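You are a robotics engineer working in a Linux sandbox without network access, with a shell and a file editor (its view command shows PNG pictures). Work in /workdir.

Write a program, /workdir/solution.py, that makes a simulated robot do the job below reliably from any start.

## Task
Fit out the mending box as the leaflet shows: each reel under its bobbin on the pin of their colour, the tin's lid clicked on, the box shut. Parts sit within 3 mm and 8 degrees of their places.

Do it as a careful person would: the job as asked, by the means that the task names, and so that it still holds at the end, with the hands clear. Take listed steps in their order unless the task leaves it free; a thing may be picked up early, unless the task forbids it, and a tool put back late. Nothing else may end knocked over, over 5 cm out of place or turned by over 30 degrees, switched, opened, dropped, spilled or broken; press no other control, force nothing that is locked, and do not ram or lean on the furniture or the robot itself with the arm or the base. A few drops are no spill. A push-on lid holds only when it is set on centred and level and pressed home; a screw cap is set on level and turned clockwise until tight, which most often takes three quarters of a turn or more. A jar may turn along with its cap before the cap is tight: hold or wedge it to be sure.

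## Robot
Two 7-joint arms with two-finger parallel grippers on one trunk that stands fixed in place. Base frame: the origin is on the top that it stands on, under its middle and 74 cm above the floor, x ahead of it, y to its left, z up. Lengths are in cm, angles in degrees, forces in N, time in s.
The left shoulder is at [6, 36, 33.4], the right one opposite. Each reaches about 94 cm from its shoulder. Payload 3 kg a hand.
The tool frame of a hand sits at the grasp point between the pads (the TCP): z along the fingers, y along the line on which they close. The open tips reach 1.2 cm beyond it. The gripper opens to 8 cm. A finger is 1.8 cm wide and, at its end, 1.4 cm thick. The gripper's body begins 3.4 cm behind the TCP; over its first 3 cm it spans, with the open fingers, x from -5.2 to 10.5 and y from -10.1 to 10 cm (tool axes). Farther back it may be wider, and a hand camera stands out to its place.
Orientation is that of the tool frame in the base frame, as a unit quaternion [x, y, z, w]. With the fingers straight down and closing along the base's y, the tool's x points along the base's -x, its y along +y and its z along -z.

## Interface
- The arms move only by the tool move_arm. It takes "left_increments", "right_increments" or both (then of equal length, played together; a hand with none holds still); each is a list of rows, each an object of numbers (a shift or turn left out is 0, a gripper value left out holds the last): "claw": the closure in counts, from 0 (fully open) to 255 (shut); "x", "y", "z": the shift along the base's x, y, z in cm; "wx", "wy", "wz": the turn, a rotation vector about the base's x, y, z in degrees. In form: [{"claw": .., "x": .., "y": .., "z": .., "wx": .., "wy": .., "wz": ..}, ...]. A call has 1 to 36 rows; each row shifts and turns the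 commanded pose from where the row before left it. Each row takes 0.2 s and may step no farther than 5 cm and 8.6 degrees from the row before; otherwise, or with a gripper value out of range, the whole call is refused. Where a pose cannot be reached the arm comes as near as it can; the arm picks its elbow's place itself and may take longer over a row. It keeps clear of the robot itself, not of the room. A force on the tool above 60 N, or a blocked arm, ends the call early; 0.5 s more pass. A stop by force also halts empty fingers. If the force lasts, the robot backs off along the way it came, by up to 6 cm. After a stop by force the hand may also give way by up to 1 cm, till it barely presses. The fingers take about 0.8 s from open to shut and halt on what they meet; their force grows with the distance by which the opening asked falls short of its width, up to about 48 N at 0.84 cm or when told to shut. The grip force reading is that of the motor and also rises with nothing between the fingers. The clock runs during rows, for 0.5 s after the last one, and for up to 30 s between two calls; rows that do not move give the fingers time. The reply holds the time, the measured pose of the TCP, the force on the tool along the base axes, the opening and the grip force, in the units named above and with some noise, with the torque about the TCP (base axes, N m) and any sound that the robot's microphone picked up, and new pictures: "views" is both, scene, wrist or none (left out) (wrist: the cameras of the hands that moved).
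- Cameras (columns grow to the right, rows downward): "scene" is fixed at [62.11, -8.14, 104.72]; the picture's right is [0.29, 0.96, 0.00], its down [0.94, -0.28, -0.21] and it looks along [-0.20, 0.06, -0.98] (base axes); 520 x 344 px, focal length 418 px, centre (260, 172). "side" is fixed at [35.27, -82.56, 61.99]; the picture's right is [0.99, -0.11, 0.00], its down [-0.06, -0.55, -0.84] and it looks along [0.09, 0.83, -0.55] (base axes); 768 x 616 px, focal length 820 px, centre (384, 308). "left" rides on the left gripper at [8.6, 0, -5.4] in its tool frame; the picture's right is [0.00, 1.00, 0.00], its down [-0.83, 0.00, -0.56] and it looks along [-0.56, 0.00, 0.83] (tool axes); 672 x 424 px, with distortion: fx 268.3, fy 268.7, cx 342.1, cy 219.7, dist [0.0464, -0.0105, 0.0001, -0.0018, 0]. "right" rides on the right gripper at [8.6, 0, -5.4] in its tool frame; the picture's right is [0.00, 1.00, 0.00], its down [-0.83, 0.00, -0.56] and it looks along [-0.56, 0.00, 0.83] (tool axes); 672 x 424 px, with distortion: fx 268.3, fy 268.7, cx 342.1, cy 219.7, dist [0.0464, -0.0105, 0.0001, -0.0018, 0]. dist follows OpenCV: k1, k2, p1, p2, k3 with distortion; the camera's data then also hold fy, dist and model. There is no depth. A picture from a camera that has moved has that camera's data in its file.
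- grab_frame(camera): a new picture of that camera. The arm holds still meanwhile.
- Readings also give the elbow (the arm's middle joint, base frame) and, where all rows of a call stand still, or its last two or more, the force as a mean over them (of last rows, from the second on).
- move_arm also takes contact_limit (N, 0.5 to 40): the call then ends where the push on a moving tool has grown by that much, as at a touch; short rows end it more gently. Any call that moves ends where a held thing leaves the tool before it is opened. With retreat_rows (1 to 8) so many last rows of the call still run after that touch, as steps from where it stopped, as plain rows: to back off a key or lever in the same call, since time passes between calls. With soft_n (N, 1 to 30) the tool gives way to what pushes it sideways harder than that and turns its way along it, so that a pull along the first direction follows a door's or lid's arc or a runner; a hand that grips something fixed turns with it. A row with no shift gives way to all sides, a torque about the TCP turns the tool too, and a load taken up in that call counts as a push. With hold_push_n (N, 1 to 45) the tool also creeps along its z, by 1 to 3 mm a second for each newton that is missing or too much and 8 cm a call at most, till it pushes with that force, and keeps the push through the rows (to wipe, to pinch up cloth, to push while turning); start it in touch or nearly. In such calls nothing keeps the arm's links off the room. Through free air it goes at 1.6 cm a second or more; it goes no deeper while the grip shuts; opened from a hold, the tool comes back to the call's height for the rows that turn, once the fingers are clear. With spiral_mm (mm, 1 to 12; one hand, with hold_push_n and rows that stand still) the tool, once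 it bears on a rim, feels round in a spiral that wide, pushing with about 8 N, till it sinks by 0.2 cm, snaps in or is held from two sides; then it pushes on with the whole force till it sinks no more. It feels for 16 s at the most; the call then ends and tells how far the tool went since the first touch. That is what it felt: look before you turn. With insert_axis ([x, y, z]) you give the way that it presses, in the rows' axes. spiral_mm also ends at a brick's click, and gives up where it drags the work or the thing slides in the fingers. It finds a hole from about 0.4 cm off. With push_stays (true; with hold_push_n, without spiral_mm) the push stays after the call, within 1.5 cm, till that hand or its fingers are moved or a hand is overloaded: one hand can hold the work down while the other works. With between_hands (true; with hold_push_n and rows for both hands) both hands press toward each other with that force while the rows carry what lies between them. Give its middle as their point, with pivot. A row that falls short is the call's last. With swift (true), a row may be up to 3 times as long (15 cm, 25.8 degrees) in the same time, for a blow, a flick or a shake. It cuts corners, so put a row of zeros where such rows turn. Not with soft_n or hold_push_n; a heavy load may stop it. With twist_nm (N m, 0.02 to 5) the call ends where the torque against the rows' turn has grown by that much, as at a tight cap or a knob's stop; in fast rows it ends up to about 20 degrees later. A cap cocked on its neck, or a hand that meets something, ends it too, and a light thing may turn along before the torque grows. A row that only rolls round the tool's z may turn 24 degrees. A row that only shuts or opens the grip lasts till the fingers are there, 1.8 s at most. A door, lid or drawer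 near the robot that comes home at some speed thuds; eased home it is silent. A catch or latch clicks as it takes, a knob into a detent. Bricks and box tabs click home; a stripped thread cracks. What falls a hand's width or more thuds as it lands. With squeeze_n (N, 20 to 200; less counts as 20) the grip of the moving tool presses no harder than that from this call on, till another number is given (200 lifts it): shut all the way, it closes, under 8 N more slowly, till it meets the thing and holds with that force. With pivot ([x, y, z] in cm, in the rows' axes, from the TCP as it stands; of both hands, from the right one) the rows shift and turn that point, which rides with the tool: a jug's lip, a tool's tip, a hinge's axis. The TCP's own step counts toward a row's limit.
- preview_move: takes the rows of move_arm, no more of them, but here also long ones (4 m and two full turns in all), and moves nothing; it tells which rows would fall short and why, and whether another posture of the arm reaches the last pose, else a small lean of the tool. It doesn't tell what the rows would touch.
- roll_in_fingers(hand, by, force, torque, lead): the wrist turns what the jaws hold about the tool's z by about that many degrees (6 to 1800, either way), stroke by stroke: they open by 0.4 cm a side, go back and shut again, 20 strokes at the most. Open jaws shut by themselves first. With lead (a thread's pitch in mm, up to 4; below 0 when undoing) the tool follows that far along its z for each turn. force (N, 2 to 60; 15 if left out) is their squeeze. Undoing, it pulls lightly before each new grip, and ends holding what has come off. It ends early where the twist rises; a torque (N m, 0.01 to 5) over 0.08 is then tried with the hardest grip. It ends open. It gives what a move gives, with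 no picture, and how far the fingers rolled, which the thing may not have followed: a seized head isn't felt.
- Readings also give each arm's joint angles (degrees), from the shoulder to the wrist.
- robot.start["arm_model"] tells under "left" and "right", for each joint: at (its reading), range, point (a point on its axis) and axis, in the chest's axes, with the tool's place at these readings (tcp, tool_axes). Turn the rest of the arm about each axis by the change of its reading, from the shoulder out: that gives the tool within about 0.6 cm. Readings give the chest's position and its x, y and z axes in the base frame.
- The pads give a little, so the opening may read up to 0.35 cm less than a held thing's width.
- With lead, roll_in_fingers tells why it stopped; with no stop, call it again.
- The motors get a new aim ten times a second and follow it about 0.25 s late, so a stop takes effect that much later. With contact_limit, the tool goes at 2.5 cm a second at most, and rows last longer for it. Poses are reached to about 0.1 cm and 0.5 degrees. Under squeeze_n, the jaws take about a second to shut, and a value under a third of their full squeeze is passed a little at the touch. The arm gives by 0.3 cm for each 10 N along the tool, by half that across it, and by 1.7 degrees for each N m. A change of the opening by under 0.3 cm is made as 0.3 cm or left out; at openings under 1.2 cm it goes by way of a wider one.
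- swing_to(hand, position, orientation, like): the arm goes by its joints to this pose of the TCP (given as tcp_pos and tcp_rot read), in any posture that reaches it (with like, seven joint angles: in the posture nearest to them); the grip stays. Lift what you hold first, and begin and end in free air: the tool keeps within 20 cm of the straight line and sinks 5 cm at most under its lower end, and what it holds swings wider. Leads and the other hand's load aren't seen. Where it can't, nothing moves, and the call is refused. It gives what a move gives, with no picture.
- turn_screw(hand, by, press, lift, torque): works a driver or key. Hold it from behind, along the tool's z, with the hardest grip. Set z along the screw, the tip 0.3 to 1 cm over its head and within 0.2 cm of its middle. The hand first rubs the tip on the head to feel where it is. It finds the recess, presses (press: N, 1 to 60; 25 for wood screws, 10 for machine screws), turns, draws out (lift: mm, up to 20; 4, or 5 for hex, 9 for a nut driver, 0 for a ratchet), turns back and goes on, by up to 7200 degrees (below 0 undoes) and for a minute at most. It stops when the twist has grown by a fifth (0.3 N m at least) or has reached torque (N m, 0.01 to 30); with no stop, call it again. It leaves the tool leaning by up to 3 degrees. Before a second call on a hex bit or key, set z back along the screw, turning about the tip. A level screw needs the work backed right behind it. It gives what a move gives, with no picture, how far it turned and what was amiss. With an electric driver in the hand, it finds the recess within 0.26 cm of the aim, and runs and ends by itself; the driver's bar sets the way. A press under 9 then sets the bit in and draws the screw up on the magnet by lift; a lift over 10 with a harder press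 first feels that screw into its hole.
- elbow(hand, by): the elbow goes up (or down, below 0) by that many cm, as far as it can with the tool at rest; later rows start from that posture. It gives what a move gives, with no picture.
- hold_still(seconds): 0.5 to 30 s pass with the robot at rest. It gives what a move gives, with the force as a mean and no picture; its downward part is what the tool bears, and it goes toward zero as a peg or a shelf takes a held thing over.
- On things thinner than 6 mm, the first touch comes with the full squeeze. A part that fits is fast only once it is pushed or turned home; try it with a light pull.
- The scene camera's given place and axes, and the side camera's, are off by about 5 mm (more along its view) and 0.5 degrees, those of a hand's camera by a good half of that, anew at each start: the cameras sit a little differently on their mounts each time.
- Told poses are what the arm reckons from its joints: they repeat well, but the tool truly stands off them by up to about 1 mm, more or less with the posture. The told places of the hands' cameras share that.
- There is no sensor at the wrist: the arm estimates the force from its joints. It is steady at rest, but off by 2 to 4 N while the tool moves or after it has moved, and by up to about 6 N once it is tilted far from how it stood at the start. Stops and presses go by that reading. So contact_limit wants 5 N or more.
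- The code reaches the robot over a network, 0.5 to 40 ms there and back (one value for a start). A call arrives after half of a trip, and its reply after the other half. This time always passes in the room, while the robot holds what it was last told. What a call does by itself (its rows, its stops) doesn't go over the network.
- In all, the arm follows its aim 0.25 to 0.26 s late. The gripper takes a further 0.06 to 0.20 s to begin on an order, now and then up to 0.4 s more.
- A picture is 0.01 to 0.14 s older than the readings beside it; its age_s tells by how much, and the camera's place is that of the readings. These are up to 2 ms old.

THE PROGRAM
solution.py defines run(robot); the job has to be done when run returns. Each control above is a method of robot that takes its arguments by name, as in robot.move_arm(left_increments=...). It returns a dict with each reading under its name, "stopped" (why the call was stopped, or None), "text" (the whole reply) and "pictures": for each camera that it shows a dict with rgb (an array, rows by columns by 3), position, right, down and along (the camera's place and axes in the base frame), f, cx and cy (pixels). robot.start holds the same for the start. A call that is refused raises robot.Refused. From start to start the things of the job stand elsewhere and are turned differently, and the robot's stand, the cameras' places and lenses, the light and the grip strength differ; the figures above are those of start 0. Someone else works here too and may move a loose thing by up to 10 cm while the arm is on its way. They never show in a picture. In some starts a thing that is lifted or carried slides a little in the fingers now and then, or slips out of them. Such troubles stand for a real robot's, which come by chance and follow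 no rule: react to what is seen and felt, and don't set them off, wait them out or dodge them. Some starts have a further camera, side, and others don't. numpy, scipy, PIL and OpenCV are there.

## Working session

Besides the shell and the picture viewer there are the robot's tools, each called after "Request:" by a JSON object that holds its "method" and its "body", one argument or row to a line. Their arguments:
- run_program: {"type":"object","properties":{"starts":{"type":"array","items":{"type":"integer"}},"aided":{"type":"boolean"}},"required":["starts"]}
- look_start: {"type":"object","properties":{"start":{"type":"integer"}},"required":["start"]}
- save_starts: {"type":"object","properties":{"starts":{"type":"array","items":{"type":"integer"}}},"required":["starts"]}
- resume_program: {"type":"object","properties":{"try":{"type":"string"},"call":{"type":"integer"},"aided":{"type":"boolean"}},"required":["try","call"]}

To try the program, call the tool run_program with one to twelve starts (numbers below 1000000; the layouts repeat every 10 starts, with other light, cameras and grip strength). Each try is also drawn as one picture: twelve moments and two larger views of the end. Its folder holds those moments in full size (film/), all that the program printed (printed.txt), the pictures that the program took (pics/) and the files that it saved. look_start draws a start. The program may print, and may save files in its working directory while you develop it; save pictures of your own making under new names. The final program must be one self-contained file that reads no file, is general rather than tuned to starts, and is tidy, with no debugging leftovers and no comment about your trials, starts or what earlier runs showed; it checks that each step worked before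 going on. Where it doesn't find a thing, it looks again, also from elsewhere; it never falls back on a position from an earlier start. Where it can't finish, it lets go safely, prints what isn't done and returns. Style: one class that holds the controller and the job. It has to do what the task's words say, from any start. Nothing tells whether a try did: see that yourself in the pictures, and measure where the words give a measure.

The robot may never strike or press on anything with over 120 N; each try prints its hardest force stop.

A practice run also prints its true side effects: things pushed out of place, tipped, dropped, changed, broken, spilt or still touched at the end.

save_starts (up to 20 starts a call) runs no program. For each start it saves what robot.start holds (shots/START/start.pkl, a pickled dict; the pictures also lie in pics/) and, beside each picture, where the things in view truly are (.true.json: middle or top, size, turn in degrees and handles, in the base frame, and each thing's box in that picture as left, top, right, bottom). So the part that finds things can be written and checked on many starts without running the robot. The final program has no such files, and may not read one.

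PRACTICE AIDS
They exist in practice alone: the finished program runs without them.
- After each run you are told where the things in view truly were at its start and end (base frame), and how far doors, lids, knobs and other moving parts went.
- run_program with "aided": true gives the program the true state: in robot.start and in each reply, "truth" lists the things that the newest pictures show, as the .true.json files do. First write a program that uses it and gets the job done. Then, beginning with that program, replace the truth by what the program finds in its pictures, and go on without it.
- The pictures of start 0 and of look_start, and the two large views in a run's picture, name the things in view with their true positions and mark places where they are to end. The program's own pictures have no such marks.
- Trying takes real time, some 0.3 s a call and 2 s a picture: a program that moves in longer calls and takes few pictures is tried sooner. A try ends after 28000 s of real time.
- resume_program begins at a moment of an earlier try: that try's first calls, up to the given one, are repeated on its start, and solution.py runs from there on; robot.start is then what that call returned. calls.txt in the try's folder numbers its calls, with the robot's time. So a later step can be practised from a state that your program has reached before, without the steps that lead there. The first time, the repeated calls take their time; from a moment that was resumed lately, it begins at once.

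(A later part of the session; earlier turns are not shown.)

```bash
cd /workdir && cat src/d_job.py | sed -n 1,420p
```

```text
# --------------------------------------------------------------------- job

SURE = 0.3
ATTEMPTS = 6
MAT_MIDDLE, MAT_HALF = np.array([0.6, -5.9]), np.array([38.6, 16.1])
LEVEL = np.array([1, 1, 0.1, 0, 0, 5])
STILL = 0.03 * LEVEL


class MendingBox:
    """Drives the left arm through the leaflet's steps; the right arm keeps out of the way."""

    def __init__(self, robot):
        self.robot = robot
        self.reply = robot.start
        self.hand = self.aim = self.read_pose("left")
        self.told_mount = inverse(self.hand) @ camera_pose(robot.start["pictures"]["left"])
        self.mount, self.gains = self.told_mount, np.ones(3)
        self.shoulders = {side: np.array(robot.start["arm_model"][side]["point"][0][:2]) for side in ("left", "right")}
        self.things = kit()
        self.box = self.mat = self.view = None
        self.room, self.feet = [], []
        self.held = self.in_hand = None
        self.clicked = False

    # ---- the arm

    def read_pose(self, side):
        pose = frame(*self.reply[f"{side}_tcp_pos"])
        pose[:3, :3] = Rotation.from_quat(self.reply[f"{side}_tcp_rot"]).as_matrix()
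        return pose @ FINGERS_DOWN

    @property
    def width(self):
        return self.reply["left_gripper_width"]

    def bearing(self, pose):
        """The hand's yaw at this place with its last joint in the middle of its range."""
        way = pose[:2, 3] - self.shoulders["left"]
        return np.degrees(np.arctan2(way[1], way[0])) + np.mean(self.robot.start["arm_model"]["left"]["range"][6])

    def wrist_turn(self, pose):
        return wrap(yaw_of(pose) - self.bearing(pose))

    def path(self, start, end, step):
        """Poses along a straight line, eased at both ends, turning the way that the wrist allows."""
        ends = []
        for pose in (start, end):
            yaw = self.bearing(pose) + self.wrist_turn(pose)
            ends.append(np.r_[pose[:3, 3], yaw, rotation_vector(frame(yaw=-yaw) @ pose)])
        change = ends[1] - ends[0]
        rows = max(np.linalg.norm(change[:3]) / step, (abs(change[3]) + np.linalg.norm(change[4:])) / 8.4)
        pace = np.ones(max(1, int(np.ceil(rows))))
        if step > 1 and rows > 0.5:
            pace = np.r_[0.5, pace[1:], 0.5]
        states = ends[0] + np.outer(np.cumsum(pace) / pace.sum(), change)
        return [frame(*state[:4], lean=state[4:]) for state in states]

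    @staticmethod
    def rows_along(poses):
        steps = [np.r_[b[:3, 3] - a[:3, 3], rotation_vector(b @ inverse(a))] for a, b in zip(poses, poses[1:])]
        return [dict(zip(("x", "y", "z", "wx", "wy", "wz"), map(float, step))) for step in steps]

    def play(self, rows, **options):
        """Run rows on the left arm; tells whether they ran to their end without a touch."""
        for first in range(0, len(rows), 36):
            self.reply = self.robot.move_arm(left_increments=rows[first:first + 36], **options)
            self.hand = self.read_pose("left")
            self.clicked |= any(sound in str(self.reply.get("heard")) for sound in ("snap", "click"))
            note(self, options)  #DBG
            stopped = self.reply["stopped"] or ""
            if stopped:
                self.aim = self.hand
            if self.held and ("left the tool" in stopped or self.width < 0.4 * self.held.width):
                self.held.pose = frame(*self.hand[:2, 3], self.mat[2, 3])
                self.held.lost, self.held = True, None
                raise RuntimeError("it slipped out of the fingers")
            if stopped and "contact_limit" not in options:
                raise RuntimeError(f"the arm was stopped: {stopped}")
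            if stopped:
                return False
        return True

    @staticmethod
    def claw(width):
        return int(round(255 * (1 - np.clip(width / 8, 0, 1))))

    def follow(self, poses, opening=None, **options):
        """Go through the poses; `opening` is a row's number and the width that the fingers take from there on."""
        rows = self.rows_along([self.aim] + poses)
        if opening:
            rows[opening[0]]["claw"] = self.claw(opening[1])
        self.aim = poses[-1]
        return self.play(rows, **options)

    def move(self, pose, step=3.5, **options):
        return self.follow(self.path(self.aim, pose, step), **options)

    def settle(self, pose, within, size):
        """Take out what the arm falls short of a nearby pose in free air, for a thing of this half size."""
        for _ in range(3):
            turn = np.radians(np.linalg.norm(rotation_vector(pose @ inverse(self.hand))))
            log("    settle", (inverse(pose) @ self.hand)[:3, 3], rotation_vector(inverse(pose) @ self.hand))  #DBG
            if max(np.linalg.norm((pose - self.hand)[:3, 3] * [1, 1, 0.5]), turn * size) < within:
                break
            self.aim = self.hand
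            self.move(pose, 1.0)
        self.aim = self.hand

    def open_to(self, width):
        self.play([{"claw": self.claw(width)}, {"z": 0.0}])

    def grip(self, force):
        self.play([{"claw": 255}, {"z": 0.0}, {"z": 0.0}], squeeze_n=force)

    def carried_points(self):
        points = [PALM_POINTS, finger_points(self.width)]
        if self.held:
            points.append(carry(self.in_hand, self.held.shape.edges[:, :3]))
        return np.vstack(points)

    def cruising_height(self, pose):
        """The height at which a hand turned like this, and its load, clear everything on the mat."""
        return max(map(top_of, self.blocks(but=self.held))) + 0.8 - (self.carried_points() @ pose[2, :3]).min()

    def above(self, pose):
        return raised(pose, max(0, self.cruising_height(pose) - pose[2, 3]))

    def travel(self, *stops, width=None):
        """Rise, and pass over the things to above the last stop, giving the leaflet a wide berth."""
        corner = self.above(self.aim)
        poses = self.path(self.aim, corner, 1.5) if corner[2, 3] > self.aim[2, 3] + 0.1 else []
        opening, points = width and (len(poses), width), self.carried_points()[::3]
        for stop in stops:
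            stop = self.above(stop)
            for pose in self.path(corner, stop, 3.0)[:-1]:
                depth = 0.5 - distance_to(carry(pose, points), self.room[:1]).min()
                poses.append(frame(*(-1.15 * max(depth, 0) * self.mat[:3, 1])) @ pose)
            poses.append(stop)
            corner = stop
        poses = [p for a, b in zip([self.aim] + poses, poses)
                 for p in (self.path(a, b, 3) if np.linalg.norm(b[:3, 3] - a[:3, 3]) > 4.5 else [b])]
        self.follow(poses + poses[-1:], opening)
        self.aim = self.hand

    def lower(self, pose):
        """Shift to over a pose and feel the way down to it between the pads; tells whether that way was free."""
        way = UP - pose[2, 1] * pose[:3, 1]
        over = frame(*(way / way[2] * (self.aim[2, 3] - pose[2, 3]))) @ pose
        return self.follow(self.path(self.aim, over, 1) + self.path(over, pose, 0.5), contact_limit=10)

    def within_reach(self, pose):
        poses = self.path(self.aim, self.above(pose), 3.0)
        rows = self.rows_along([self.aim, *poses[2:-1:3], poses[-1], pose])
        return "fall short" not in self.robot.preview_move(left_increments=rows)["text"]

    def move_right(self, pose, width):
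        """Take the right hand straight to a pose and then set its fingers; gives their opening."""
        start = self.read_pose("right")
        change = np.r_[(pose - start)[:3, 3], rotation_vector(pose @ inverse(start))]
        count = int(max(np.linalg.norm(change[:3]) / 3, np.linalg.norm(change[3:]) / 7)) + 5
        rows = self.rows_along([nudged(start, share * change) for share in np.linspace(0, 1, min(count, 33))])
        self.reply = self.robot.move_arm(right_increments=rows)
        log("  right", (self.read_pose("right") - pose)[:3, 3], rotation_vector(self.read_pose("right") @ inverse(pose)), self.reply["right_joint angles"], self.reply["right_gripper_width"], self.reply["right_ft_force"], self.reply["stopped"])  #DBG
        self.reply = self.robot.move_arm(right_increments=[{"claw": self.claw(width)}, {"z": 0.0}])
        return self.reply["right_gripper_width"]

    def park_right_arm(self):
        self.move_right(frame(*(self.shoulders["right"] + [39, -12]), 34, -30), 8)

    # ---- looking

    def look(self):
        """A picture from the hand's camera, which also gives the hand's pose more finely."""
        self.reply = {**self.reply, **self.robot.grab_frame(camera="left")}
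        picture = self.reply["pictures"]["left"]
        self.hand = camera_pose(picture) @ inverse(self.told_mount)
        fingers = blocks_at(self.hand, finger_blocks(self.width))
        self.view = make_view(picture, self.hand @ self.mount, fingers, self.gains)
        self.view.hand = self.hand
        keep(self, self.view)  #DBG
        return self.view

    def pose_of(self, thing):
        if thing is self.held:
            return self.hand @ self.in_hand
        return self.box @ thing.home if thing.done else thing.pose

    def blocks(self, but=None, box=True):
        """The space taken by all that has been found."""
        blocks = self.feet + (blocks_at(self.box, BOX.blocks) if box else [])
        for thing in self.things:
            if thing is not but and not thing.lost:
                blocks += blocks_at(self.pose_of(thing), thing.shape.blocks)
        return blocks

    def ground(self):
        """The box's floor, the mat and the table."""
        return (blocks_at(self.box, [brick(0, 0, -5, 0, 12.8, 8.3)])
                + blocks_at(self.mat, [brick(*MAT_MIDDLE, -5, 0, *MAT_HALF), brick(0, 0, -9, -0.6, 99, 99)]))

    def find_box(self, view, near, radius, height, enough=0.25):
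        rests = [frame(z=near[2], yaw=yaw) for yaw in range(0, 360, 4)]
        sightings = search(view, BOX, rests, near, radius, self.blocks(box=False), height, count=2)
        log("box", sightings[:1])  #DBG
        if sightings and sightings[0].score > enough:
            self.box = sightings[0].pose
            return True
        return False

    def track_box(self, views):
        """Bring the box's pose up to date; tells whether the views show the box.

        Past its own lid, so little of it shows that its pose can only be confirmed.
        """
        blocks, glimpse = self.blocks(box=False), self.held and self.held.shape is BOX_LID
        sighting = judge(views, BOX, fit(views, BOX, self.box, STILL if glimpse else LEVEL, blocks), blocks)
        if sighting.edges < 0.45 and not glimpse:
            pose = fit(views, BOX, home_in(views[0], BOX, self.box, blocks).pose, LEVEL, blocks)
            sighting = clearest(sighting, judge(views, BOX, pose, blocks))
        log("  track box", sighting.seen, [sighting], self.box)  #DBG
        if sighting.edges > 0.35:
            self.box = sighting.pose
            return True
        if glimpse:
            return sighting.edges > 0.15 or sighting.seen < 80
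        return any(self.find_box(view, self.box[:3, 3], 14, 0.1) for view in views)

    def look_down(self, place, height, turn):
        """A view from so high above a place on the mat, with the wrist turned so far from its middle."""
        place = self.mat @ frame(*carry(inverse(self.mat), place[:3, 3])[:2].clip([-27, -24], [42, 5]), height)
        self.travel(frame(*place[:3, 3], self.bearing(place) + turn), width=8)
        return self.look()

    def look_round(self, place, height=13):
        turns = sorted((-135, -45, 45, 135), reverse=bool(self.wrist_turn(self.aim) > 0))
        return [self.look_down(place, height, turn) for turn in turns]

    def first_views(self):
        """Views of the table from the scene camera, and then from the raised hand too."""
        for y in (None, -10, 10):
            if y is not None:
                self.move(frame(52, y, 34, -30))
                yield self.look()
            picture = self.robot.grab_frame(camera="scene")["pictures"]["scene"]
            yield make_view(picture, camera_pose(picture))

    def get_bearings(self):
        self.park_right_arm()
        for view in self.first_views():
            if self.find_box(view, np.array([45.0, 0, 1]), 55, 0.1, 0.1):
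                first = self.box
                self.lay_out_room(first)
                if self.calibrate() or self.calibrate():
                    moved = np.abs(carry(self.box - first, BOX.edges[:, :3])).max() > 3
                    return self.lay_out_room(raised(first, (self.box - first)[2, 3]) if moved else self.box)
        raise RuntimeError("the box was not found")

    def lay_out_room(self, box):
        """The mat's frame, and what the hand has to keep clear of: the leaflet and the robot's feet."""
        self.mat = box @ frame(z=BOX_FOOT)
        leaflet = blocks_at(self.mat @ frame(-3, 12, lean=(-29, 0, 0)), [brick(0, 10, -5, 33, 32, 10)])
        self.room = leaflet + [drum(0, 0, 0, 60, 9), drum(*self.shoulders["right"], 0, 45, 10)]

    def inside_mat(self, points):
        """How far the points lie inside the mat's wooden border."""
        return (MAT_HALF - abs(carry(inverse(self.mat), points)[..., :2] - MAT_MIDDLE)).min(-1)

    def calibrate(self):
        """Find the camera's colour cast and how it sits on the hand, from views of the box and the fingers.

        Tells whether the views agree.
        """
        views, traces, pads, linings = [], [], [], []
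        for turn, height in ((50, 20.5), (120, 13.5), (35, 11.5), (-50, 13.5), (-130, 11.5)):
            view = self.look_down(self.box @ frame(0, -1), height, turn)
            if not self.find_box(view, self.box[:3, 3], 14, *((0.5, 0.25) if views else (1.2, 0.15))):
                if not views:
                    return False
                continue
            pose = fit([view], BOX, self.box, (1, 1, 1, 1, 1, 1))
            views.append(view)
            traces.append(trace(view, outline(view, BOX, pose), pose, 1.5))
            pads.append(self.trace_pads(view))
            floor = grid(span(10, 0.25), span(1, 0.5), [0])
            linings += list(pixel_values(view.image, project(view, carry(pose, floor[in_sight(view, BOX, pose, floor, [])]))))
            if linings:
                self.gains = LINING / np.median(linings, axis=0).clip(30)

        def errors(values):
            mount = nudged(self.told_mount, values[:6])
            box = nudged(self.box, np.r_[values[6:9], 0, 0, values[9]])
            wobbles = values[10:].reshape(-1, 6)
            parts = []
            for view, traced, pad, wobble in zip(views, traces, pads, wobbles):
                parts += [misses(view, traced, box, nudged(view.hand, wobble) @ mount),
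                          misses(view, pad, np.eye(4), mount)]
            parts = np.concatenate(parts)
            return np.r_[parts / (1 + (parts / 0.3) ** 2) ** 0.25, (wobbles * [30, 30, 30, 12, 12, 12]).ravel(), values[:6]]

        values = least_squares(errors, np.zeros(10 + 6 * len(views))).x
        log("calibration", len(views), np.percentile(abs(errors(values)), [50, 85, 95]), abs(values[10:]).max(), abs(values[:6]).max())  #DBG
        if sum(len(pad.points) > 0.85 * len(PAD_LINES) for pad in pads) < 2 or len(views) < 3:
            return False
        if np.percentile(abs(errors(values)), 90) > 0.7 or abs(values[10:]).max() > 0.25:
            return False
        self.mount = nudged(self.told_mount, values[:6])
        self.box = nudged(self.box, np.r_[values[6:9], 0, 0, values[9]])
        log("mount", values[:6].round(3).tolist(), "wobble", abs(values[10:].reshape(-1, 6)).max(0).round(3).tolist(), self.box[:3, 3], yaw_of(self.box), [len(p.points) for p in pads])  #DBG
        return True

    @staticmethod
    def trace_pads(view):
        """The lines of the open fingers' pads in a view, wherever the camera sits on its mount."""
        pose = view.hand
        for reach, step, blur in ((1.6, 0.1, 2), (0.2, 0.04, 1)):
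            poses = pose @ nudged_all(np.eye(4), grid(*[span(reach, step)] * 3, [0], [0], [0]), np.zeros(3))
            pose = poses[edge_scores(view, PAD_LINES, poses, blur).argmax()]
        pads = Record(edges=PAD_LINES, blocks=[], middle=np.zeros(3))
        return trace(view, PAD_LINES, fit([changed(view, blocks=[])], pads, pose, (1, 1, 1, 0, 0, 0)), 1.5)

    def rests(self, thing, yaws=range(0, 180, 5)):
        """The ways in which a thing may stand on the mat."""
        return [frame(z=self.mat[2, 3], yaw=yaw_of(self.mat) + yaw) for yaw in (yaws if thing.shape.symmetry else [0])]

    def mat_border(self):
        """The wood round the mat, whose edges are not those of a divider."""
        middles = MAT_MIDDLE + radials(4)[:, :2] * (MAT_HALF + 59)
        return blocks_at(self.mat, [brick(x, y, -5, 1, 60, 60) for x, y in middles])

    def standing(self, views, thing, near, radius, rests):
        """Sightings of a thing standing on the mat, best first."""
        blocks = self.blocks(but=thing) + self.ground()[:1] + self.room[:1] + self.mat_border() * thing.board
        return identify(views, thing.shape, rests, near[:3, 3], radius, blocks)

    def spot(self, views, thing, near, radius, rests, enough=0.27):
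        """Search the views for a thing standing on the mat; tells whether it was found."""
        sightings = self.standing(views, thing, near, radius, rests)
        log("  spot " + thing.name, sightings[:1], self.mat if sightings else "", [round(float(s.score), 2) for s in sightings if np.abs(s.pose - sightings[0].pose).max() > 1.5][:2])  #DBG
        if sightings and sightings[0].score > enough:
            thing.pose, thing.lost = sightings[0].pose, False
            return True
        return False

    def survey(self):
        """Look along the whole mat for every thing, the large ones first."""
        views = []
        for x in (31, 14, -4, -20):
            self.travel(self.mat @ frame(x, -6, 16, 195), width=8)
            views.append(self.look())
        middle = self.mat @ frame(*MAT_MIDDLE)
        for thing in sorted(self.things, key=lambda t: -t.shape.half.max()):
            if not self.spot(views, thing, middle, 48, self.rests(thing, (0, 90))) and thing.shape.symmetry:
                self.spot(views, thing, middle, 48, self.rests(thing))
        for thing in self.things:
            self.note_berth(thing)

    def note_berth(self, thing):
        """Remember where a thing first stood. A divider stands in feet, which stay on the mat."""
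        if thing.berth is None and not thing.lost:
            thing.berth = frame(*thing.pose[:2, 3], self.mat[2, 3], yaw_of(thing.pose))
            self.feet += blocks_at(thing.berth, DIVIDER_FEET * thing.board)

    def seeds(self, views, thing, near, blocks):
        """Sets of rough poses for a thing that may lie anyhow near a place on the mat, and how rough they are."""
        shape = thing.shape
        if thing.board:
            edges = straight_edges(views, near[2], blocks + self.mat_border())
            for some in (edges[:6], edges[6:18]):
                yield edge_seeds(shape, some), 0.5
        elif shape is BOX_LID:
            turns = [frame(yaw=yaw, lean=(a, b, 0)) for yaw, a, b in grid(range(0, 180, 4), span(18, 6), span(12, 6))]
            yield colour_seeds(views, shape, near, turns), 2.1
        else:
            tilts = [*range(0, 181, 15), 90, 90, 90]
            turns = [frame(yaw=yaw, lean=(tilt, 0, 0)) for yaw, tilt in grid(range(0, 360, 5), tilts)]
            underside = changed(shape, key=int(shape.patches[0, 6]), anchor=shape.patches[0, :3])
            for guise in (shape, underside):
                yield colour_seeds(views, guise, near, turns), 0.6 * np.sqrt(shape.half.max())

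    def seek(self, views, thing, place):
        """Search views from all round a place for a thing that may lie anyhow."""
        shape, blocks = thing.shape, self.blocks(but=thing) + self.ground() + self.room
        solids = [block for block in blocks if not block.round or block.half.min() > 0.65]
        known = [(BOX, self.box)] + [(other.shape, self.pose_of(other)) for other in self.things if not other.lost]
        views = [with_depth(dim_edges_of(view, known * (shape is not BOX_LID)), blocks) for view in views]
        starts = [sighting.pose for sighting in self.standing(views, thing, place, 20, self.rests(thing))[:3]]
        best = likeliest([polish(views, shape, pose, blocks) for pose in (*starts, place, self.box @ thing.home)], shape, blocks, solids)
        for seeds, spread in self.seeds(views, thing, np.r_[place[:2, 3], self.mat[2, 3]], blocks):
            if best.score < 0.5 + 0.08 * thing.board:
                sightings = hunt(views, shape, seeds, spread, blocks, solids) + [judge(views, shape, best.pose, blocks)]
                best = likeliest(sightings, shape, blocks, solids)
        flip = frame(z=shape.height, lean=(180, 0, 0))
        if not thing.two_faced:
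            sightings = [polish(views, shape, pose, blocks, 0.15) for pose in (best.pose, best.pose @ flip)]
            sightings += [judge(views, shape, each.pose @ flip, blocks) for each in sightings]
            best = likeliest(sightings, shape, blocks, solids)
        elif tilt_of(best.pose) > 90:
            best.pose = best.pose @ flip
        if not shape.symmetry and tilt_of(best.pose) < 6:
            best.pose = frame(*(carry(best.pose, shape.middle) - shape.middle), yaw_of(self.box))
        log("  seek " + thing.name, float(best.score), [best], self.mat, "tilt", tilt_of(best.pose))  #DBG
        on_mat = self.inside_mat(carry(best.pose, shape.middle)) > 1
        if best.score > (0.27 if not thing.board else 0.42 if on_mat else 0.6):
            thing.pose, thing.lost = best.pose, False

    def look_for(self, thing):
        """Search for a missing thing round its last place, then everywhere; gives the views that show it."""
        places = [self.mat @ frame(*at) for at in ((0, 0), (22, 2), (14, -15), (-8, -15), (-24, 0), (36, -10))]
        for place in places if thing.pose is None else [thing.pose] + places:
            views = self.look_round(place, 16 if thing.shape.symmetry else 13)
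            disturbed = [other for other in self.things if not (other.lost or other.done)
                         and np.linalg.norm((other.pose - place)[:2, 3]) < 12 and self.is_gone(views, other)]
            for other in disturbed:
                other.lost = True
            for each in disturbed + [thing]:
                self.seek(views, each, place)
            if not thing.lost:
                return views
        raise RuntimeError("it was not found")
```

```bash
cd /workdir && cat src/d_job.py | sed -n 420,760p
```

```text
        raise RuntimeError("it was not found")

    def is_gone(self, views, thing):
        """Whether the views show the place of a thing without it."""
        blocks = self.blocks(but=thing)
        sighting = judge(views, thing.shape, fit(views, thing.shape, self.pose_of(thing), LEVEL, blocks), blocks)
        log("  there?", thing.name, sighting.seen, [sighting], self.pose_of(thing))  #DBG
        return sighting.seen > 80 and sighting.edges < 0.2

    def locate(self, view, thing):
        """Bring the pose of a thing that should be in view up to date."""
        blocks = self.blocks(but=thing) + self.ground()
        sighting = home_in(view, thing.shape, thing.pose, self.blocks(but=thing))
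        still = judge([view], thing.shape, fit([view], thing.shape, thing.pose, STILL, blocks), blocks)
        log("  locate", [sighting], thing.pose, "still", float(still.score))  #DBG
        if sighting.score > max(SURE, still.score - 0.05):
            thing.pose = sighting.pose
        elif still.score < 0.2 and not self.spot([view], thing, thing.pose, 12, self.rests(thing), 0.45):
            raise RuntimeError("it is no longer where it was")

    # ---- taking and setting down

    def comfort(self, pose):
        """Up to 1, how far a pose of the hand keeps from the room and from the ends of the wrist's range."""
        room = distance_to(carry(pose, PALM_POINTS), self.room).min()
        turn = abs(self.wrist_turn(pose))
        return min(room, 3 * room, 1) - 0.002 * turn - 0.2 * max(turn - 140, 0)

    def merit(self, pose, width, blocks):
        """How good a pose of the hand is: room round the fingers and the palm, and comfort."""
        near = [b for b in blocks if np.linalg.norm((b.pose - pose)[:3, 3]) < 14 + b.half.max()]
        points = carry(pose, finger_points(width)), carry(pose, PALM_POINTS)
        fingers, palm = distance_to(points[0], near), distance_to(points[1], near).min()
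        ground = min(distance_to(part, self.ground()).min() - gap for part, gap in zip(points, (0.07, 0.4)))
        clash = -min(fingers.min() - 0.03, palm, 3 * ground, 0)
        return 4 * min(fingers[20:].min(), 0.8) + 2 * min(palm, 0.3) - 10 * clash - 8 * (clash > 0) + self.comfort(pose)

    def best_in_reach(self, plans):
        """Of plans with a hand's pose and a worth, the best that the arm can reach."""
        plans = sorted(plans, key=lambda plan: -plan.worth)
        while plans:
            if self.within_reach(plans[0].hand):
                return plans[0]
            plans = [plan for plan in plans if np.abs((plan.hand - plans[0].hand) * [1, 1, 1, 0.05]).max() > 0.15]
        raise RuntimeError("it is out of reach")

    def grasp_plans(self, thing, tried):
        """The grips on a thing as it lies, each with the fingers' opening; hand poses that were tried are worth less."""
        blocks, plans = self.blocks(but=thing), []
        for grip in grips_on(thing):
            hand = thing.pose @ grip.pose
            if tilt_of(hand) < 63 and abs(hand[2, 1]) < 0.5:
                again = sum(np.abs((hand - old) * [1, 1, 1, 0.2]).max() < 0.25 for old in tried)
                shut = self.merit(hand, grip.width, blocks)
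                for spare, drawback in ((1.4, 0), (0.6, 1.8)):
                    merit = min(shut, self.merit(hand, grip.width + spare, blocks))
                    plans.append(changed(grip, hand=hand, opening=grip.width + spare, free=merit > -3,
                                         worth=merit - grip.drawback - drawback - 1.5 * again))
        return plans

    def way_out(self, thing, plans):
        """The level shift, along a free way, after which one of the planned grips on a thing has the most room."""
        blocks, points = self.blocks(but=thing), carry(thing.pose, thing.shape.edges[:, :3])
        walls = [block for block in blocks + self.room
                 if top_of(block) > points[:, 2].min() + 0.2 and distance_to(points, [block]).min() < 8]
        plans = [plan for plan in plans if plan.opening < plan.width + 1 and self.comfort(plan.hand) > -3]
        fingers = np.array([carry(plan.hand, finger_points(plan.opening)[::2]) for plan in plans])
        drawbacks = np.array([plan.drawback for plan in plans])

        def gain(shift):
            way = points[::2] + np.linspace(0, shift, int(np.linalg.norm(shift) / 0.3) + 2)[:, None]
            gaps = distance_to(way, walls).min(1).clip(None, 0)
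            if gaps.min() < gaps[0] - 0.1 or not plans:
                return -np.inf
            sides, below = (distance_to(fingers + shift, some).min(1) for some in (walls, self.ground()))
            order = np.argsort(drawbacks - 20 * sides.clip(None, 0.5) + 20 * (below < 0.07))
            roomy = [plans[i] for i in (*order[:12], *order[12:200:10])]
            room = max(self.merit(frame(*shift) @ plan.hand, plan.opening, blocks) - plan.drawback for plan in roomy)
            return room - 0.3 * np.linalg.norm(shift) - 4 * thing.board * abs(shift @ thing.pose[:3, 1])

        ways = radials(16) @ frame(yaw=yaw_of(thing.pose if thing.board else self.box))[:3, :3].T
        return max([np.zeros(3)] + [length * way for way in ways for length in (0.6, 1.1, 1.6, 2.2, 3, 4.5)], key=gain)

    def drag(self, thing, shift):
        """Lay the shut fingers on a hemmed-in thing and draw it along."""
        blocks, middle = self.blocks(but=thing), carry(thing.pose, thing.shape.middle)
        points = carry(thing.pose, thing.shape.edges[:, :3])
        top = points[np.hypot(*(points - middle).T[:2]) < 2.6, 2].max() + FINGER_TIP
        plans, shift = [], frame(*(shift + 0.2 * unit(shift)))
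        for x, y, yaw in grid(span(0.8, 0.4), span(0.8, 0.4), range(0, 360, 15)):
            hand = frame(*(middle[:2] + (x, y)), top, yaw_of(self.box) + yaw)
            room = min(self.merit(pose, 0, blocks) for pose in (hand, shift @ hand))
            plans.append(Record(hand=hand, worth=room - 4 * np.hypot(x, y)))
        hand = self.best_in_reach(plans).hand
        log("  drag", shift[:3, 3] @ self.mat[:3, :3], hand[:3, 3] - middle, self.merit(hand, 0, blocks))  #DBG
        self.travel(hand)
        self.grip(25)
        if self.lower(raised(hand, 0.5)) and not self.move(raised(hand, -0.8), 0.2, contact_limit=6):
            self.follow([self.aim] * 4 + self.path(self.aim, shift @ self.aim, 0.25), hold_push_n=8)
            self.aim = self.hand
            log("  dragged", (self.hand - hand)[:3, 3] @ self.mat[:3, :3], self.reply["left_ft_force"])  #DBG
        self.move(self.above(self.aim), 1.0)
        thing.lost = True
        self.track_box([self.look_down(self.box, 13, 45)])

    def vantage(self, thing, plan):
        """Above a grasp, turned from it no more than it takes to see the thing well; a board never edge-on."""
        turns = (0, 60, -60, 120, -120, 180)[thing.board:6 - thing.board]
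        poses = [self.above(frame(*plan.hand[:3, 3], yaw_of(plan.hand) + turn)) for turn in turns]
        poses = [pose for pose in poses if self.comfort(pose) > 0.2] or [max(poses, key=self.comfort)]
        blocks, counts = self.blocks(but=thing), []
        for pose in poses:
            view = changed(self.view, pose=pose @ self.mount, blocks=blocks_at(pose, finger_blocks(plan.opening)))
            counts.append(len(outline(view, thing.shape, thing.pose, blocks)))
        return next(pose for pose, count in zip(poses, counts) if count >= 0.7 * max(counts))

    def reach_round(self, thing, tried):
        """Bring the open fingers round a thing, following it if it is moved; gives the plan of the grip."""
        for _ in range(3):
            plan, before = self.best_in_reach(self.grasp_plans(thing, tried)), thing.pose
            log("  grasp worth", plan.worth, "drawback", plan.drawback, "open", plan.opening, "tilt", tilt_of(plan.hand), "in hand", tilt_of(plan.pose), plan.pose[:3, 3])  #DBG
            self.travel(self.vantage(thing, plan), width=plan.opening)
            high = self.look()
            self.locate(high, thing)
            if np.abs(thing.pose - before).max() < 0.6:
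                break
        else:
            raise RuntimeError("its place is not clear")
        self.aim = self.hand
        if tilt_of(plan.hand) > 3:
            self.travel(thing.pose @ plan.pose)
        if not self.lower(thing.pose @ plan.pose) and (self.hand - thing.pose @ plan.pose)[2, 3] > 0.25:
            tried.append(plan.hand)
            raise RuntimeError("the fingers met something on their way down")
        low, shape, blocks = self.look(), thing.shape, self.blocks(but=thing)
        lean = 3 * (tilt_of(thing.pose) > 0.01)
        slack = (0.3, 0.3, 0.05, lean, lean, 5 * bool(shape.symmetry or lean))
        sighting = judge([low], shape, fit([high, low], shape, thing.pose, slack, blocks), blocks)
        if sighting.edges < 0.25:
            sighting = judge([low], shape, polish([high, low], shape, thing.pose, blocks, 0.25).pose, blocks)
        log("  low", sighting.seen, [sighting], thing.pose)  #DBG
        shift = np.linalg.norm(((sighting.pose - thing.pose) @ plan.pose)[:3, 3])
        if sighting.seen > 30:
            if sighting.edges < 0.22 or shift > 0.6:
                tried.append(plan.hand)
                raise RuntimeError("it is not between the fingers")
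            thing.pose = sighting.pose
        self.settle(thing.pose @ plan.pose, 0.12, shape.half.max())
        return plan

    def pick(self, thing, tried):
        """Take a thing up; tells whether it is held so that it can go straight into the box."""
        plan = self.reach_round(thing, tried)
        off = inverse(self.hand) @ thing.pose @ plan.pose
        self.in_hand = frame(off[0, 3], 0, off[2, 3], lean=rotation_vector(off) * [0, 1, 0]) @ inverse(plan.squared)
        self.grip(200 if thing.shape.symmetry and plan.width == thing.width else 25)
        log("  gripped", self.width, self.reply["left_grasp_force"], self.in_hand[:3, 3])  #DBG
        if not max(0.15, plan.width - 0.7) < self.width < plan.width + 0.3:
            self.open_to(plan.opening)
            tried.append(plan.hand)
            raise RuntimeError("the grip missed it")
        self.held = thing
        self.see_in_hand(self.look(), standing=True)
        if thing.board:
            self.level_board()
        self.move(raised(self.aim, 1.2), 0.6)
        return plan.drawback < 1

    def level_board(self):
        """Raise the lower end of a held divider that slopes, so that it does not jam between the box's walls."""
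        along = self.pose_of(self.held)[:3, 0]
        if abs(along[2]) > 0.02:
            lift = abs(along[2]) * self.held.shape.half[0] * UP
            turn = np.degrees(np.arcsin(along[2])) * unit(np.cross(UP, along))
            self.move(nudged(self.aim, np.r_[lift, turn], carry(self.in_hand, self.held.shape.middle)), 0.4)

    def turn_upright(self):
        """Hand a divider that is held flat or upside down to the right hand, which turns it, and take it back."""
        thing, inverted = self.held, tilt_of(self.in_hand) > 135
        quarter = frame(yaw=90 if inverted else 90 * np.sign(self.in_hand[1, 2]))
        self.travel(frame(*(self.shoulders["right"] + [46, 33 + self.in_hand[0, 3]]), self.mat[2, 3] + 27, -90))
        middle = carry(self.pose_of(thing), thing.shape.middle)
        vice = frame(*middle, lean=(90, 0, 0)) @ frame(z=thing.shape.half[0] - 0.6, yaw=-90 * inverted)
        try:
            self.move_right(vice @ frame(z=8), 6)
            if not 0.15 < self.move_right(vice, 0) < 0.9:
                raise RuntimeError("the right hand missed it")
            self.held = None
            self.open_to(5)
            self.move(raised(self.aim, 4), 1.0)
            for _ in range(1 + inverted):
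                vice = vice @ quarter
                self.move_right(vice, 0)
            self.in_hand = frame(-thing.grip[0], 0, -thing.grip[2])
            self.move(frame(*(middle - thing.shape.middle), -90) @ inverse(self.in_hand), 1.0)
            self.grip(200)
            self.held = thing
        finally:
            self.move_right(self.read_pose("right"), 6)
            self.move_right(vice @ frame(z=8), 6)
            self.park_right_arm()

    def see_in_hand(self, view, standing=False):
        """Bring the held thing's pose in the fingers up to date. While it still stands, its height is known."""
        shape, axes, blocks = self.held.shape, view.hand[:3, :3], self.blocks(but=self.held)
        pose, turns = view.hand @ self.in_hand, bool(shape.symmetry)

        def refit(slack, x=(0,), z=(0,), pitch=(0,), yaw=(0,), blur=0.8, reaches=(3, 2, 1.5)):
            poses = view.hand @ nudged_all(np.eye(4), grid(x, [0], z, [0], pitch, yaw), np.zeros(3)) @ self.in_hand
            start = best_of([view], shape, pose, poses, blur, blocks)
            return judge([view], shape, fit([view], shape, start, slack, blocks, axes, reaches), blocks)

        def credit(slid):
            slide = inverse(view.hand) @ slid.pose @ inverse(self.in_hand)
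            return slid.edges - 0.13 - 0.3 * abs(slide[0, 3]) - 0.004 * tilt_of(slide)

        sighting = refit((0.01, 0.01, 0.005, 0.03, 0.03, 0.2 * turns), reaches=(2, 1.5))
        steady = sighting  #DBG
        if standing and not self.held.board:
            sighting = clearest(sighting, refit((0.1, 0.1, 0.02, 0.3, 0.3, 2 * turns), x=span(0.3, 0.03)))
        elif shape is BOX_LID:
            slack = (0.03, 0.02, 0.03, 0.1, 1, 1)
            sighting = clearest(refit(slack), refit(slack, z=span(0.6, 0.1), pitch=span(5, 1), yaw=span(10, 0.4), blur=2))
        elif not self.held.board:
            limits = [(0.1, 0.8, 12), (0.8, 0.8, 12), (1.3, 1.3, 34)][:3 if sighting.edges < 0.25 else 2]
            slid = max((refit((0.2, 0.05, 0.2, 0.3, 3, 0), span(x, 0.1), span(z, 0.1), span(pitch, 2))
                        for x, z, pitch in limits), key=credit)
            if credit(slid) > max(sighting.edges, 0.15):
                sighting = slid
        log("  in hand", [steady], view.hand, *(["| SLID" * (not standing) or "|", [sighting], view.hand] * (sighting is not steady)))  #DBG
        self.in_hand = inverse(view.hand) @ sighting.pose

    def goal(self, home, yaw):
        """The hand's pose, turned as near to this yaw as it may be, with which the held thing is at `home`."""
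        spin = yaw - yaw_of(home @ inverse(self.in_hand))
        if self.held.shape.symmetry:
            spin = 180 * round(spin / 180)
        return home @ frame(yaw=spin) @ inverse(self.in_hand)

    def bring(self, goal):
        """Carry the held thing to above the hand's pose `goal`. Long things are turned clear of the box and the leaflet."""
        stops = [goal]
        if self.held.shape.symmetry and abs(wrap(yaw_of(goal) - yaw_of(self.aim))) > 10:
            spot = carry(self.mat, (0, -8, 0)) if self.held.shape is BOX_LID else self.held.berth[:3, 3]
            stops[:0] = [frame(*spot, yaw_of(pose)) for pose in (self.aim, goal)]
        self.travel(*stops)

    def best_goal(self, home):
        """The hand's pose with the most room round it in which the held thing is at `home`."""
        blocks = self.blocks(but=self.held)
        return max((self.goal(home, yaw) for yaw in range(0, 360, 5)), key=lambda g: self.merit(g, self.width + 0.5, blocks))

    def hover(self, thing):
        """Carry the held thing to over its home, wherever the box now is; gives the hand's yaw there."""
        for _ in range(3):
            before, goal = self.box, self.best_goal(self.box @ thing.home)
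            log("  place yaw", wrap(yaw_of(goal) - yaw_of(self.box)), self.merit(goal, self.width + 0.5, self.blocks(but=thing)))  #DBG
            self.bring(self.above(goal) @ frame(1, 0, 3) if thing.shape is BOX_LID else goal)
            view = self.look()
            self.see_in_hand(view)
            if not self.track_box([view]):
                break
            if np.abs((self.box - before) @ thing.home).max() < 0.8:
                self.aim = self.hand
                return yaw_of(goal)
        raise RuntimeError("the box is no longer where it was")

    def push_home(self, goal, snug):
        """Go down to the goal by feel, and push on from within `snug` of it; gives how far above it the hand ends."""
        self.move(raised(goal, -0.3), 0.25, contact_limit=8)
        log("  inserted", (inverse(goal) @ self.hand)[:3, 3], self.reply["left_ft_force"], self.width)  #DBG
        if 0.1 < self.hand[2, 3] - goal[2, 3] < snug:
            self.move(raised(goal, -1.0), 0.2, contact_limit=22)
            log("  pushed", (inverse(goal) @ self.hand)[:3, 3], self.reply["left_ft_force"], self.width)  #DBG
        return self.hand[2, 3] - goal[2, 3]

    def slot_in(self, thing):
        """Dip one end of a divider into the box and bring it up to the wall; then level it and slide it down."""
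        yaw, half = self.hover(thing), thing.shape.half[0]
        goal = self.goal(self.box @ thing.home, yaw)
        corner = self.in_hand[:3, 3] - [half, 0, 0]

        def dipped(inward, height, rise):
            pitch = -np.degrees(rise / (2 * half))
            return nudged(goal, np.r_[inward * goal[:3, 0] + height * UP, pitch * goal[:3, 1]], corner)

        start = dipped(0.45, LIP_TOP + 0.35, 1.0)
        if not self.lower(start):
            raise RuntimeError("it met something on its way down")
        self.settle(start, 0.07, half)
        stops = [self.aim, dipped(0.45, 2.85, 1.0), dipped(-0.14, 2.85, 1.0), dipped(-0.18, 2.85, 0.5),
                 dipped(-0.22, 2.85, 0), dipped(-0.17, 2.75, 0)]
        if not self.follow([pose for a, b in zip(stops, stops[1:]) for pose in self.path(a, b, 0.25)], contact_limit=14):
            raise RuntimeError("it did not go between the walls")
        for aside, skew in ((0, 0), (0.12, 0), (-0.12, 0), (0, 0.12), (0, -0.12)):
            self.track_box([self.look()])
            goal = self.goal(self.box @ thing.home @ frame(y=aside, yaw=np.degrees(skew / half)), yaw)
            log("  level", (inverse(goal) @ self.hand)[:3, 3], rotation_vector(inverse(goal) @ self.hand))  #DBG
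            goal = goal @ frame(x=(inverse(goal) @ self.hand)[0, 3])
            self.settle(raised(goal, 2.75), 0.08, half)
            if self.push_home(goal, thing.snug) < 1.0:
                return
        raise RuntimeError("it did not go into its guides")

    def insert(self, thing):
        """Seat the held thing straight down on its pin, in its ring or on its rim."""
        self.clicked &= thing.shape is not TIN_LID
        for offset in ((0, 0), (0, 0), (0.15, 0), (-0.15, 0), (0, 0.15), (0, -0.15)):
            yaw = self.hover(thing)
            goal = self.goal(self.box @ thing.home, yaw) @ frame(*offset)
            if self.lower(raised(goal, thing.entry + 0.35)):
                self.see_in_hand(self.look())
                goal = self.goal(self.box @ thing.home, yaw) @ frame(*offset)
                self.settle(raised(goal, thing.entry + 0.3), 0.06, thing.shape.half.max())
                self.push_home(goal, 0 if thing.shape is TIN_LID else thing.snug)
                self.see_in_hand(self.look())
                proud = (inverse(self.box @ thing.home) @ self.pose_of(thing))[2, 3]
                if proud < (thing.snug if thing.shape is TIN_LID else 0.22):
                    return
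            self.move(self.above(self.aim), 1.0)
        raise RuntimeError("it did not go into its place")

    def release(self):
        """Let go of the held thing where it stands, and rise clear of it."""
        thing = self.held
        thing.pose, self.held = self.pose_of(thing), None
        self.open_to(self.width + 0.5)
        self.move(self.above(self.aim), 1.0)

    def plan_set_down(self, thing):
        """The hand's pose that leaves the held thing on a free spot of the mat: upright if it can, else on its side."""
        blocks, plans = self.blocks(but=thing), []
        spots = carry(self.mat, grid(range(-18, 35, 2), range(-18, 3, 2), [0]))
        room = np.minimum(distance_to(spots + 0.5 * UP, blocks), self.inside_mat(spots)).clip(None, 5)
        room -= 0.03 * np.linalg.norm(spots - self.hand[:3, 3], axis=1)
        for _ in range(4):
            spot, free = spots[room.argmax()], room.max()
            room -= 9 * (np.linalg.norm(spots - spot, axis=1) < 5)
            for yaw, pitch in grid(range(0, 360, 20), span(60, 3)):
                hand = frame(*spot, yaw, (0, pitch, 0))
                hand = raised(hand, spot[2] - carry(hand @ self.in_hand, thing.shape.edges[:, :3])[:, 2].min())
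```

```bash
cd /workdir && cat src/d_job.py | sed -n 760,1100p
```

```text
                hand = raised(hand, spot[2] - carry(hand @ self.in_hand, thing.shape.edges[:, :3])[:, 2].min())
                tilt = tilt_of(hand @ self.in_hand)
                tilt = min(tilt, 180 - tilt) if thing.two_faced else tilt
                drawback = min(tilt / 8 + (tilt / 22) ** 4, 6 + abs(tilt - 90) / 4, 10 + (180 - tilt) / 6)
                if drawback < 12:
                    plans.append(Record(hand=hand, worth=self.merit(hand, self.width + 0.5, blocks) - drawback + free / 2))
        plan = self.best_in_reach(plans)
        log("  set down", (inverse(self.mat) @ plan.hand)[:3, 3], "hand tilt", tilt_of(plan.hand), "thing tilt", tilt_of(plan.hand @ self.in_hand), plan.worth)  #DBG
        return plan.hand

    def set_down(self):
        """Put the held thing on the mat: a divider or the box's lid where it first stood, others on a free spot."""
        thing = self.held
        if thing.board and tilt_of(self.in_hand) > 45:
            self.turn_upright()
        self.move(self.above(self.aim), 1.0)
        self.see_in_hand(self.look())
        goal = self.best_goal(thing.berth) if thing.shape.symmetry else self.plan_set_down(thing)
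        self.bring(goal)
        self.aim = self.hand
        if self.lower(raised(goal, 1.2)):
            self.settle(raised(goal, 1.2), 0.06, thing.shape.half.max())
            self.push_home(goal, 0)
        self.release()
        thing.lost = True

    def press_on(self, thing):
        """Press on the middle of a thing with the shut fingers; the tin's lid harder and harder, till it clicks."""
        blocks, middle = self.blocks(but=thing), carry(thing.pose, (0, 0, thing.shape.height + FINGER_TIP))
        top = max((frame(*middle, yaw_of(self.aim) + turn) for turn in range(0, 360, 30)),
                  key=lambda pose: min(self.merit(pose, 0, blocks), 3))
        self.travel(top)
        self.grip(25)
        if self.lower(raised(top, 0.6)):
            self.settle(raised(top, 0.6), 0.08, 1)
        for force, step in ((22, 0.2), (36, 0.2), (40, 0.35)):
            self.move(raised(self.aim, -1 - force / 20), step, contact_limit=force)
            log("  press", (inverse(top) @ self.hand)[:3, 3], self.reply["left_ft_force"])  #DBG
            if self.clicked or thing.shape is not TIN_LID:
                return self.move(self.above(self.aim), 1.0)
        raise RuntimeError("it did not click")

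    def near_home(self, thing, pose, proud=0.0):
        off = inverse(self.box @ thing.home) @ pose
        askew = abs(wrap(yaw_of(off), 180)) * bool(thing.shape.symmetry)
        rim = np.radians(max(tilt_of(off), askew)) * thing.shape.half.max()
        return np.hypot(*off[:2, 3]) < 0.28 and max(abs(off[2, 3]), rim) < 0.25 + proud and tilt_of(off) < 8

    def is_home(self, views, thing):
        home, blocks = self.box @ thing.home, self.blocks(but=thing)
        slack = (0.3, 0.3, 0.1, 2, 2, 2 * bool(thing.shape.symmetry))
        sighting = judge(views, thing.shape, fit(views, thing.shape, home, slack, blocks), blocks)
        log("  result", sighting.seen, [sighting], home)  #DBG
        return sighting.edges > 0.2 and self.near_home(thing, sighting.pose)

    # ---- the leaflet's steps

    def fetch(self, thing, tried):
        """Get a thing into the fingers the right way up, standing it up first if need be.

        Where it turns out to lie in its place already, gives the views that show that.
        """
        for go in range(7):
            if thing.lost:
                views = self.look_for(thing)
                self.note_berth(thing)
                if len(tried) % 3 < 2 and self.near_home(thing, thing.pose, thing.snug / 2):
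                    tried.append(np.eye(4))
                    return views
                plans = self.grasp_plans(thing, tried)
                if go < 3 and plans and not any(plan.free for plan in plans):
                    shift = self.way_out(thing, plans)
                    if shift.any():
                        self.drag(thing, shift)
                        continue
            if self.pick(thing, tried):
                return []
            self.set_down()
        raise RuntimeError("it could not be stood up")

    def fit_in(self, thing, tried):
        """One go at a thing: fetch it, seat it, let go and check it."""
        views = self.fetch(thing, tried)
        if self.held:
            if thing.board:
                self.slot_in(thing)
            else:
                self.insert(thing)
            self.release()
        if not self.clicked if thing.shape is TIN_LID else views and not self.near_home(thing, thing.pose):
            self.press_on(thing)
            views = []
        if not views:
            views = [self.look()]
            if thing.shape is not BOX_LID:
                self.track_box(views)
        thing.done = self.is_home(views, thing)
        if not thing.done:
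            raise RuntimeError("it does not sit in its place")

    def recover(self, thing):
        """After a mishap, empty the hand, doubt where the thing is and make sure of the box."""
        self.aim = self.hand
        if self.held:
            self.set_down()
        self.move(self.above(self.aim), 1.0)
        thing.lost = True
        if not self.track_box(self.look_round(self.box)) and thing.shape is not BOX_LID:
            raise RuntimeError("the box was not found")

    def work_on(self, thing):
        tried = []
        for attempt in range(ATTEMPTS):
            log("==", thing.name, self.reply["clock"])  #DBG
            try:
                if attempt:
                    self.recover(thing)
                if attempt == ATTEMPTS // 2 and thing.shape is not BOX_LID:
                    self.inspect()
                return self.fit_in(thing, tried)
            except (RuntimeError, self.robot.Refused) as trouble:
                print(f"{thing.name}: {trouble}")
                log("TROUBLE", trouble)  #DBG
        raise RuntimeError(f"the {thing.name} could not be fitted")

    def inspect(self):
        """Look into the box from all round, and fit again what is no longer in its place."""
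        views = self.look_round(self.box)
        self.track_box(views)
        for thing in [thing for thing in self.things if thing.done and self.is_gone(views, thing)]:
            thing.done, thing.lost = False, True
            self.work_on(thing)

    def withdraw(self):
        """Empty the hand, by feel if nothing else works, and raise it clear."""
        self.aim = self.hand
        for step in (self.set_down, lambda: self.move(raised(self.aim, -30), 0.5, contact_limit=8), self.release):
            try:
                if self.held:
                    step()
            except (RuntimeError, self.robot.Refused) as trouble:
                print(f"While letting go: {trouble}")
        self.move(raised(self.aim, 12), 2.0, contact_limit=30)

    def run(self):
        *contents, lid = self.things
        try:
            self.get_bearings()
            self.survey()
            for thing in contents:
                self.work_on(thing)
            self.inspect()
            self.work_on(lid)
        except (RuntimeError, self.robot.Refused) as trouble:
            print(f"Stopped, as {trouble}. Not done: " + ", ".join(t.name for t in self.things if not t.done))
        self.withdraw()


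def run(robot):
    MendingBox(robot).run()
```

```bash
cd /workdir && ls runs/019_start54; grep -n -i -E "force on|above 60|overload|stopped" runs/019_start54/log.txt | head -40; grep -n "press" runs/019_start54/log.txt; for s in 44 45 46 47 48 49 50 51 52 53 54 55; do echo $s; grep -h "  press" runs/019_start$s/log.txt; done
```

```text
calls.txt
film
film.png
kept.pkl
log.txt
pics
printed.txt
solution.py
46:[v13]   NOTE 86.20 {'stopped in row 13 (left hand)': 'the force on the tool passed its limit a'} [-1.6, -0.3, 2.6]
66:[v19]   NOTE 115.10 {'stopped in row 13 (left hand)': 'the force on the tool changed by as much'} [-0.5, 0.0, -0.6]
85:[v25]   NOTE 142.30 {'stopped in row 13 (left hand)': 'the force on the tool changed by as much'} [-0.2, -0.5, 1.1]
101:[v31]   NOTE 166.80 {'stopped in row 23 (left hand)': 'the force on the tool changed by as much'} [-2.7, 0.9, 5.3]
118:[v38]   NOTE 194.60 {'stopped in row 23 (left hand)': 'the force on the tool changed by as much'} [0.4, 0.7, 0.7]
152:[v52]   NOTE 242.90 {'stopped in row 23 (left hand)': 'the force on the tool changed by as much'} [-0.7, -1.5, 0.8]
169:[v59]   NOTE 265.50 {'stopped in row 8 (left hand)': 'the force on the tool changed by as much'} [-1.5, -0.1, 1.3]
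186:[v66]   NOTE 288.60 {'stopped in row 8 (left hand)': 'the force on the tool changed by as much'} [0.5, 0.4, 1.3]
219:[v80]   NOTE 331.70 {'stopped in row 8 (left hand)': 'the force on the tool changed by as much'} [-1.0, -1.6, 0.2]
236:[v87]   NOTE 353.80 {'stopped in row 9 (left hand)': 'the force on the tool changed by as much'} [0.4, -0.8, 0.3]
254:[v94]   NOTE 378.40 {'stopped in row 5 (left hand)': 'the force on the tool changed by as much'} [-0.9, -0.9, 0.4]
273:[v101]   NOTE 404.50 {'stopped in row 5 (left hand)': 'the force on the tool changed by as much'} [-1.1, -0.7, 0.1]
290:[v108]   NOTE 428.20 {'stopped in row 5 (left hand)': 'the force on the tool changed by as much'} [-0.5, -0.8, 0.0]
326:[v122]   NOTE 475.50 {'stopped in row 6 (left hand)': 'the force on the tool changed by as much'} [-0.4, -0.2, 1.0]
330:[v123]   NOTE 485.50 {'heard': 'snap', 'stopped in row 9 (left hand)': 'the force on the tool changed by as much'} [0.1, -0.4, 2.1]
364:[v133]   NOTE 526.00 {'stopped in row 6 (left hand)': 'the force on the tool changed by as much'} [-0.5, 0.1, -1.9]
331:[v123]   press [-0.01  0.11 -0.1 ] [0.1, -0.4, 2.1]
44
[v134]   press [ 0.08  0.07 -0.13] [1.3, 0.7, 1.8]
45
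[v134]   press [0.08 0.07 0.02] [0.8, -0.5, 2.3]
[v134]   press [ 0.11  0.14 -0.1 ] [0.6, -2.1, 5.5]
46
[v123]   press [-0.03  0.04 -0.04] [-1.2, 0.8, 2.9]
47
48
[v167]   press [-0.02  0.08  0.07] [-2.6, -0.3, 2.3]
[v167]   press [ 0.    0.09 -0.05] [-0.1, -0.3, 0.4]
49
50
[v123]   press [0.04 0.01 0.03] [0.2, 0.2, 3.2]
[v123]   press [ 0.05 -0.03 -0.12] [-1.5, 1.8, 6.8]
51
[v123]   press [-0.04  0.08 -0.03] [-1.2, -0.2, 1.4]
[v123]   press [ 0.02  0.13 -0.14] [-1.5, -0.7, 0.7]
52
[v173]   press [ 0.05  0.   -0.08] [1.6, 0.2, 3.2]
53
54
[v123]   press [-0.01  0.11 -0.1 ] [0.1, -0.4, 2.1]
55
[v123]   press [0.07 0.05 0.06] [0.1, 0.6, 1.8]
[v123]   press [ 0.13  0.08 -0.06] [-0.7, 0.1, 3.4]
```

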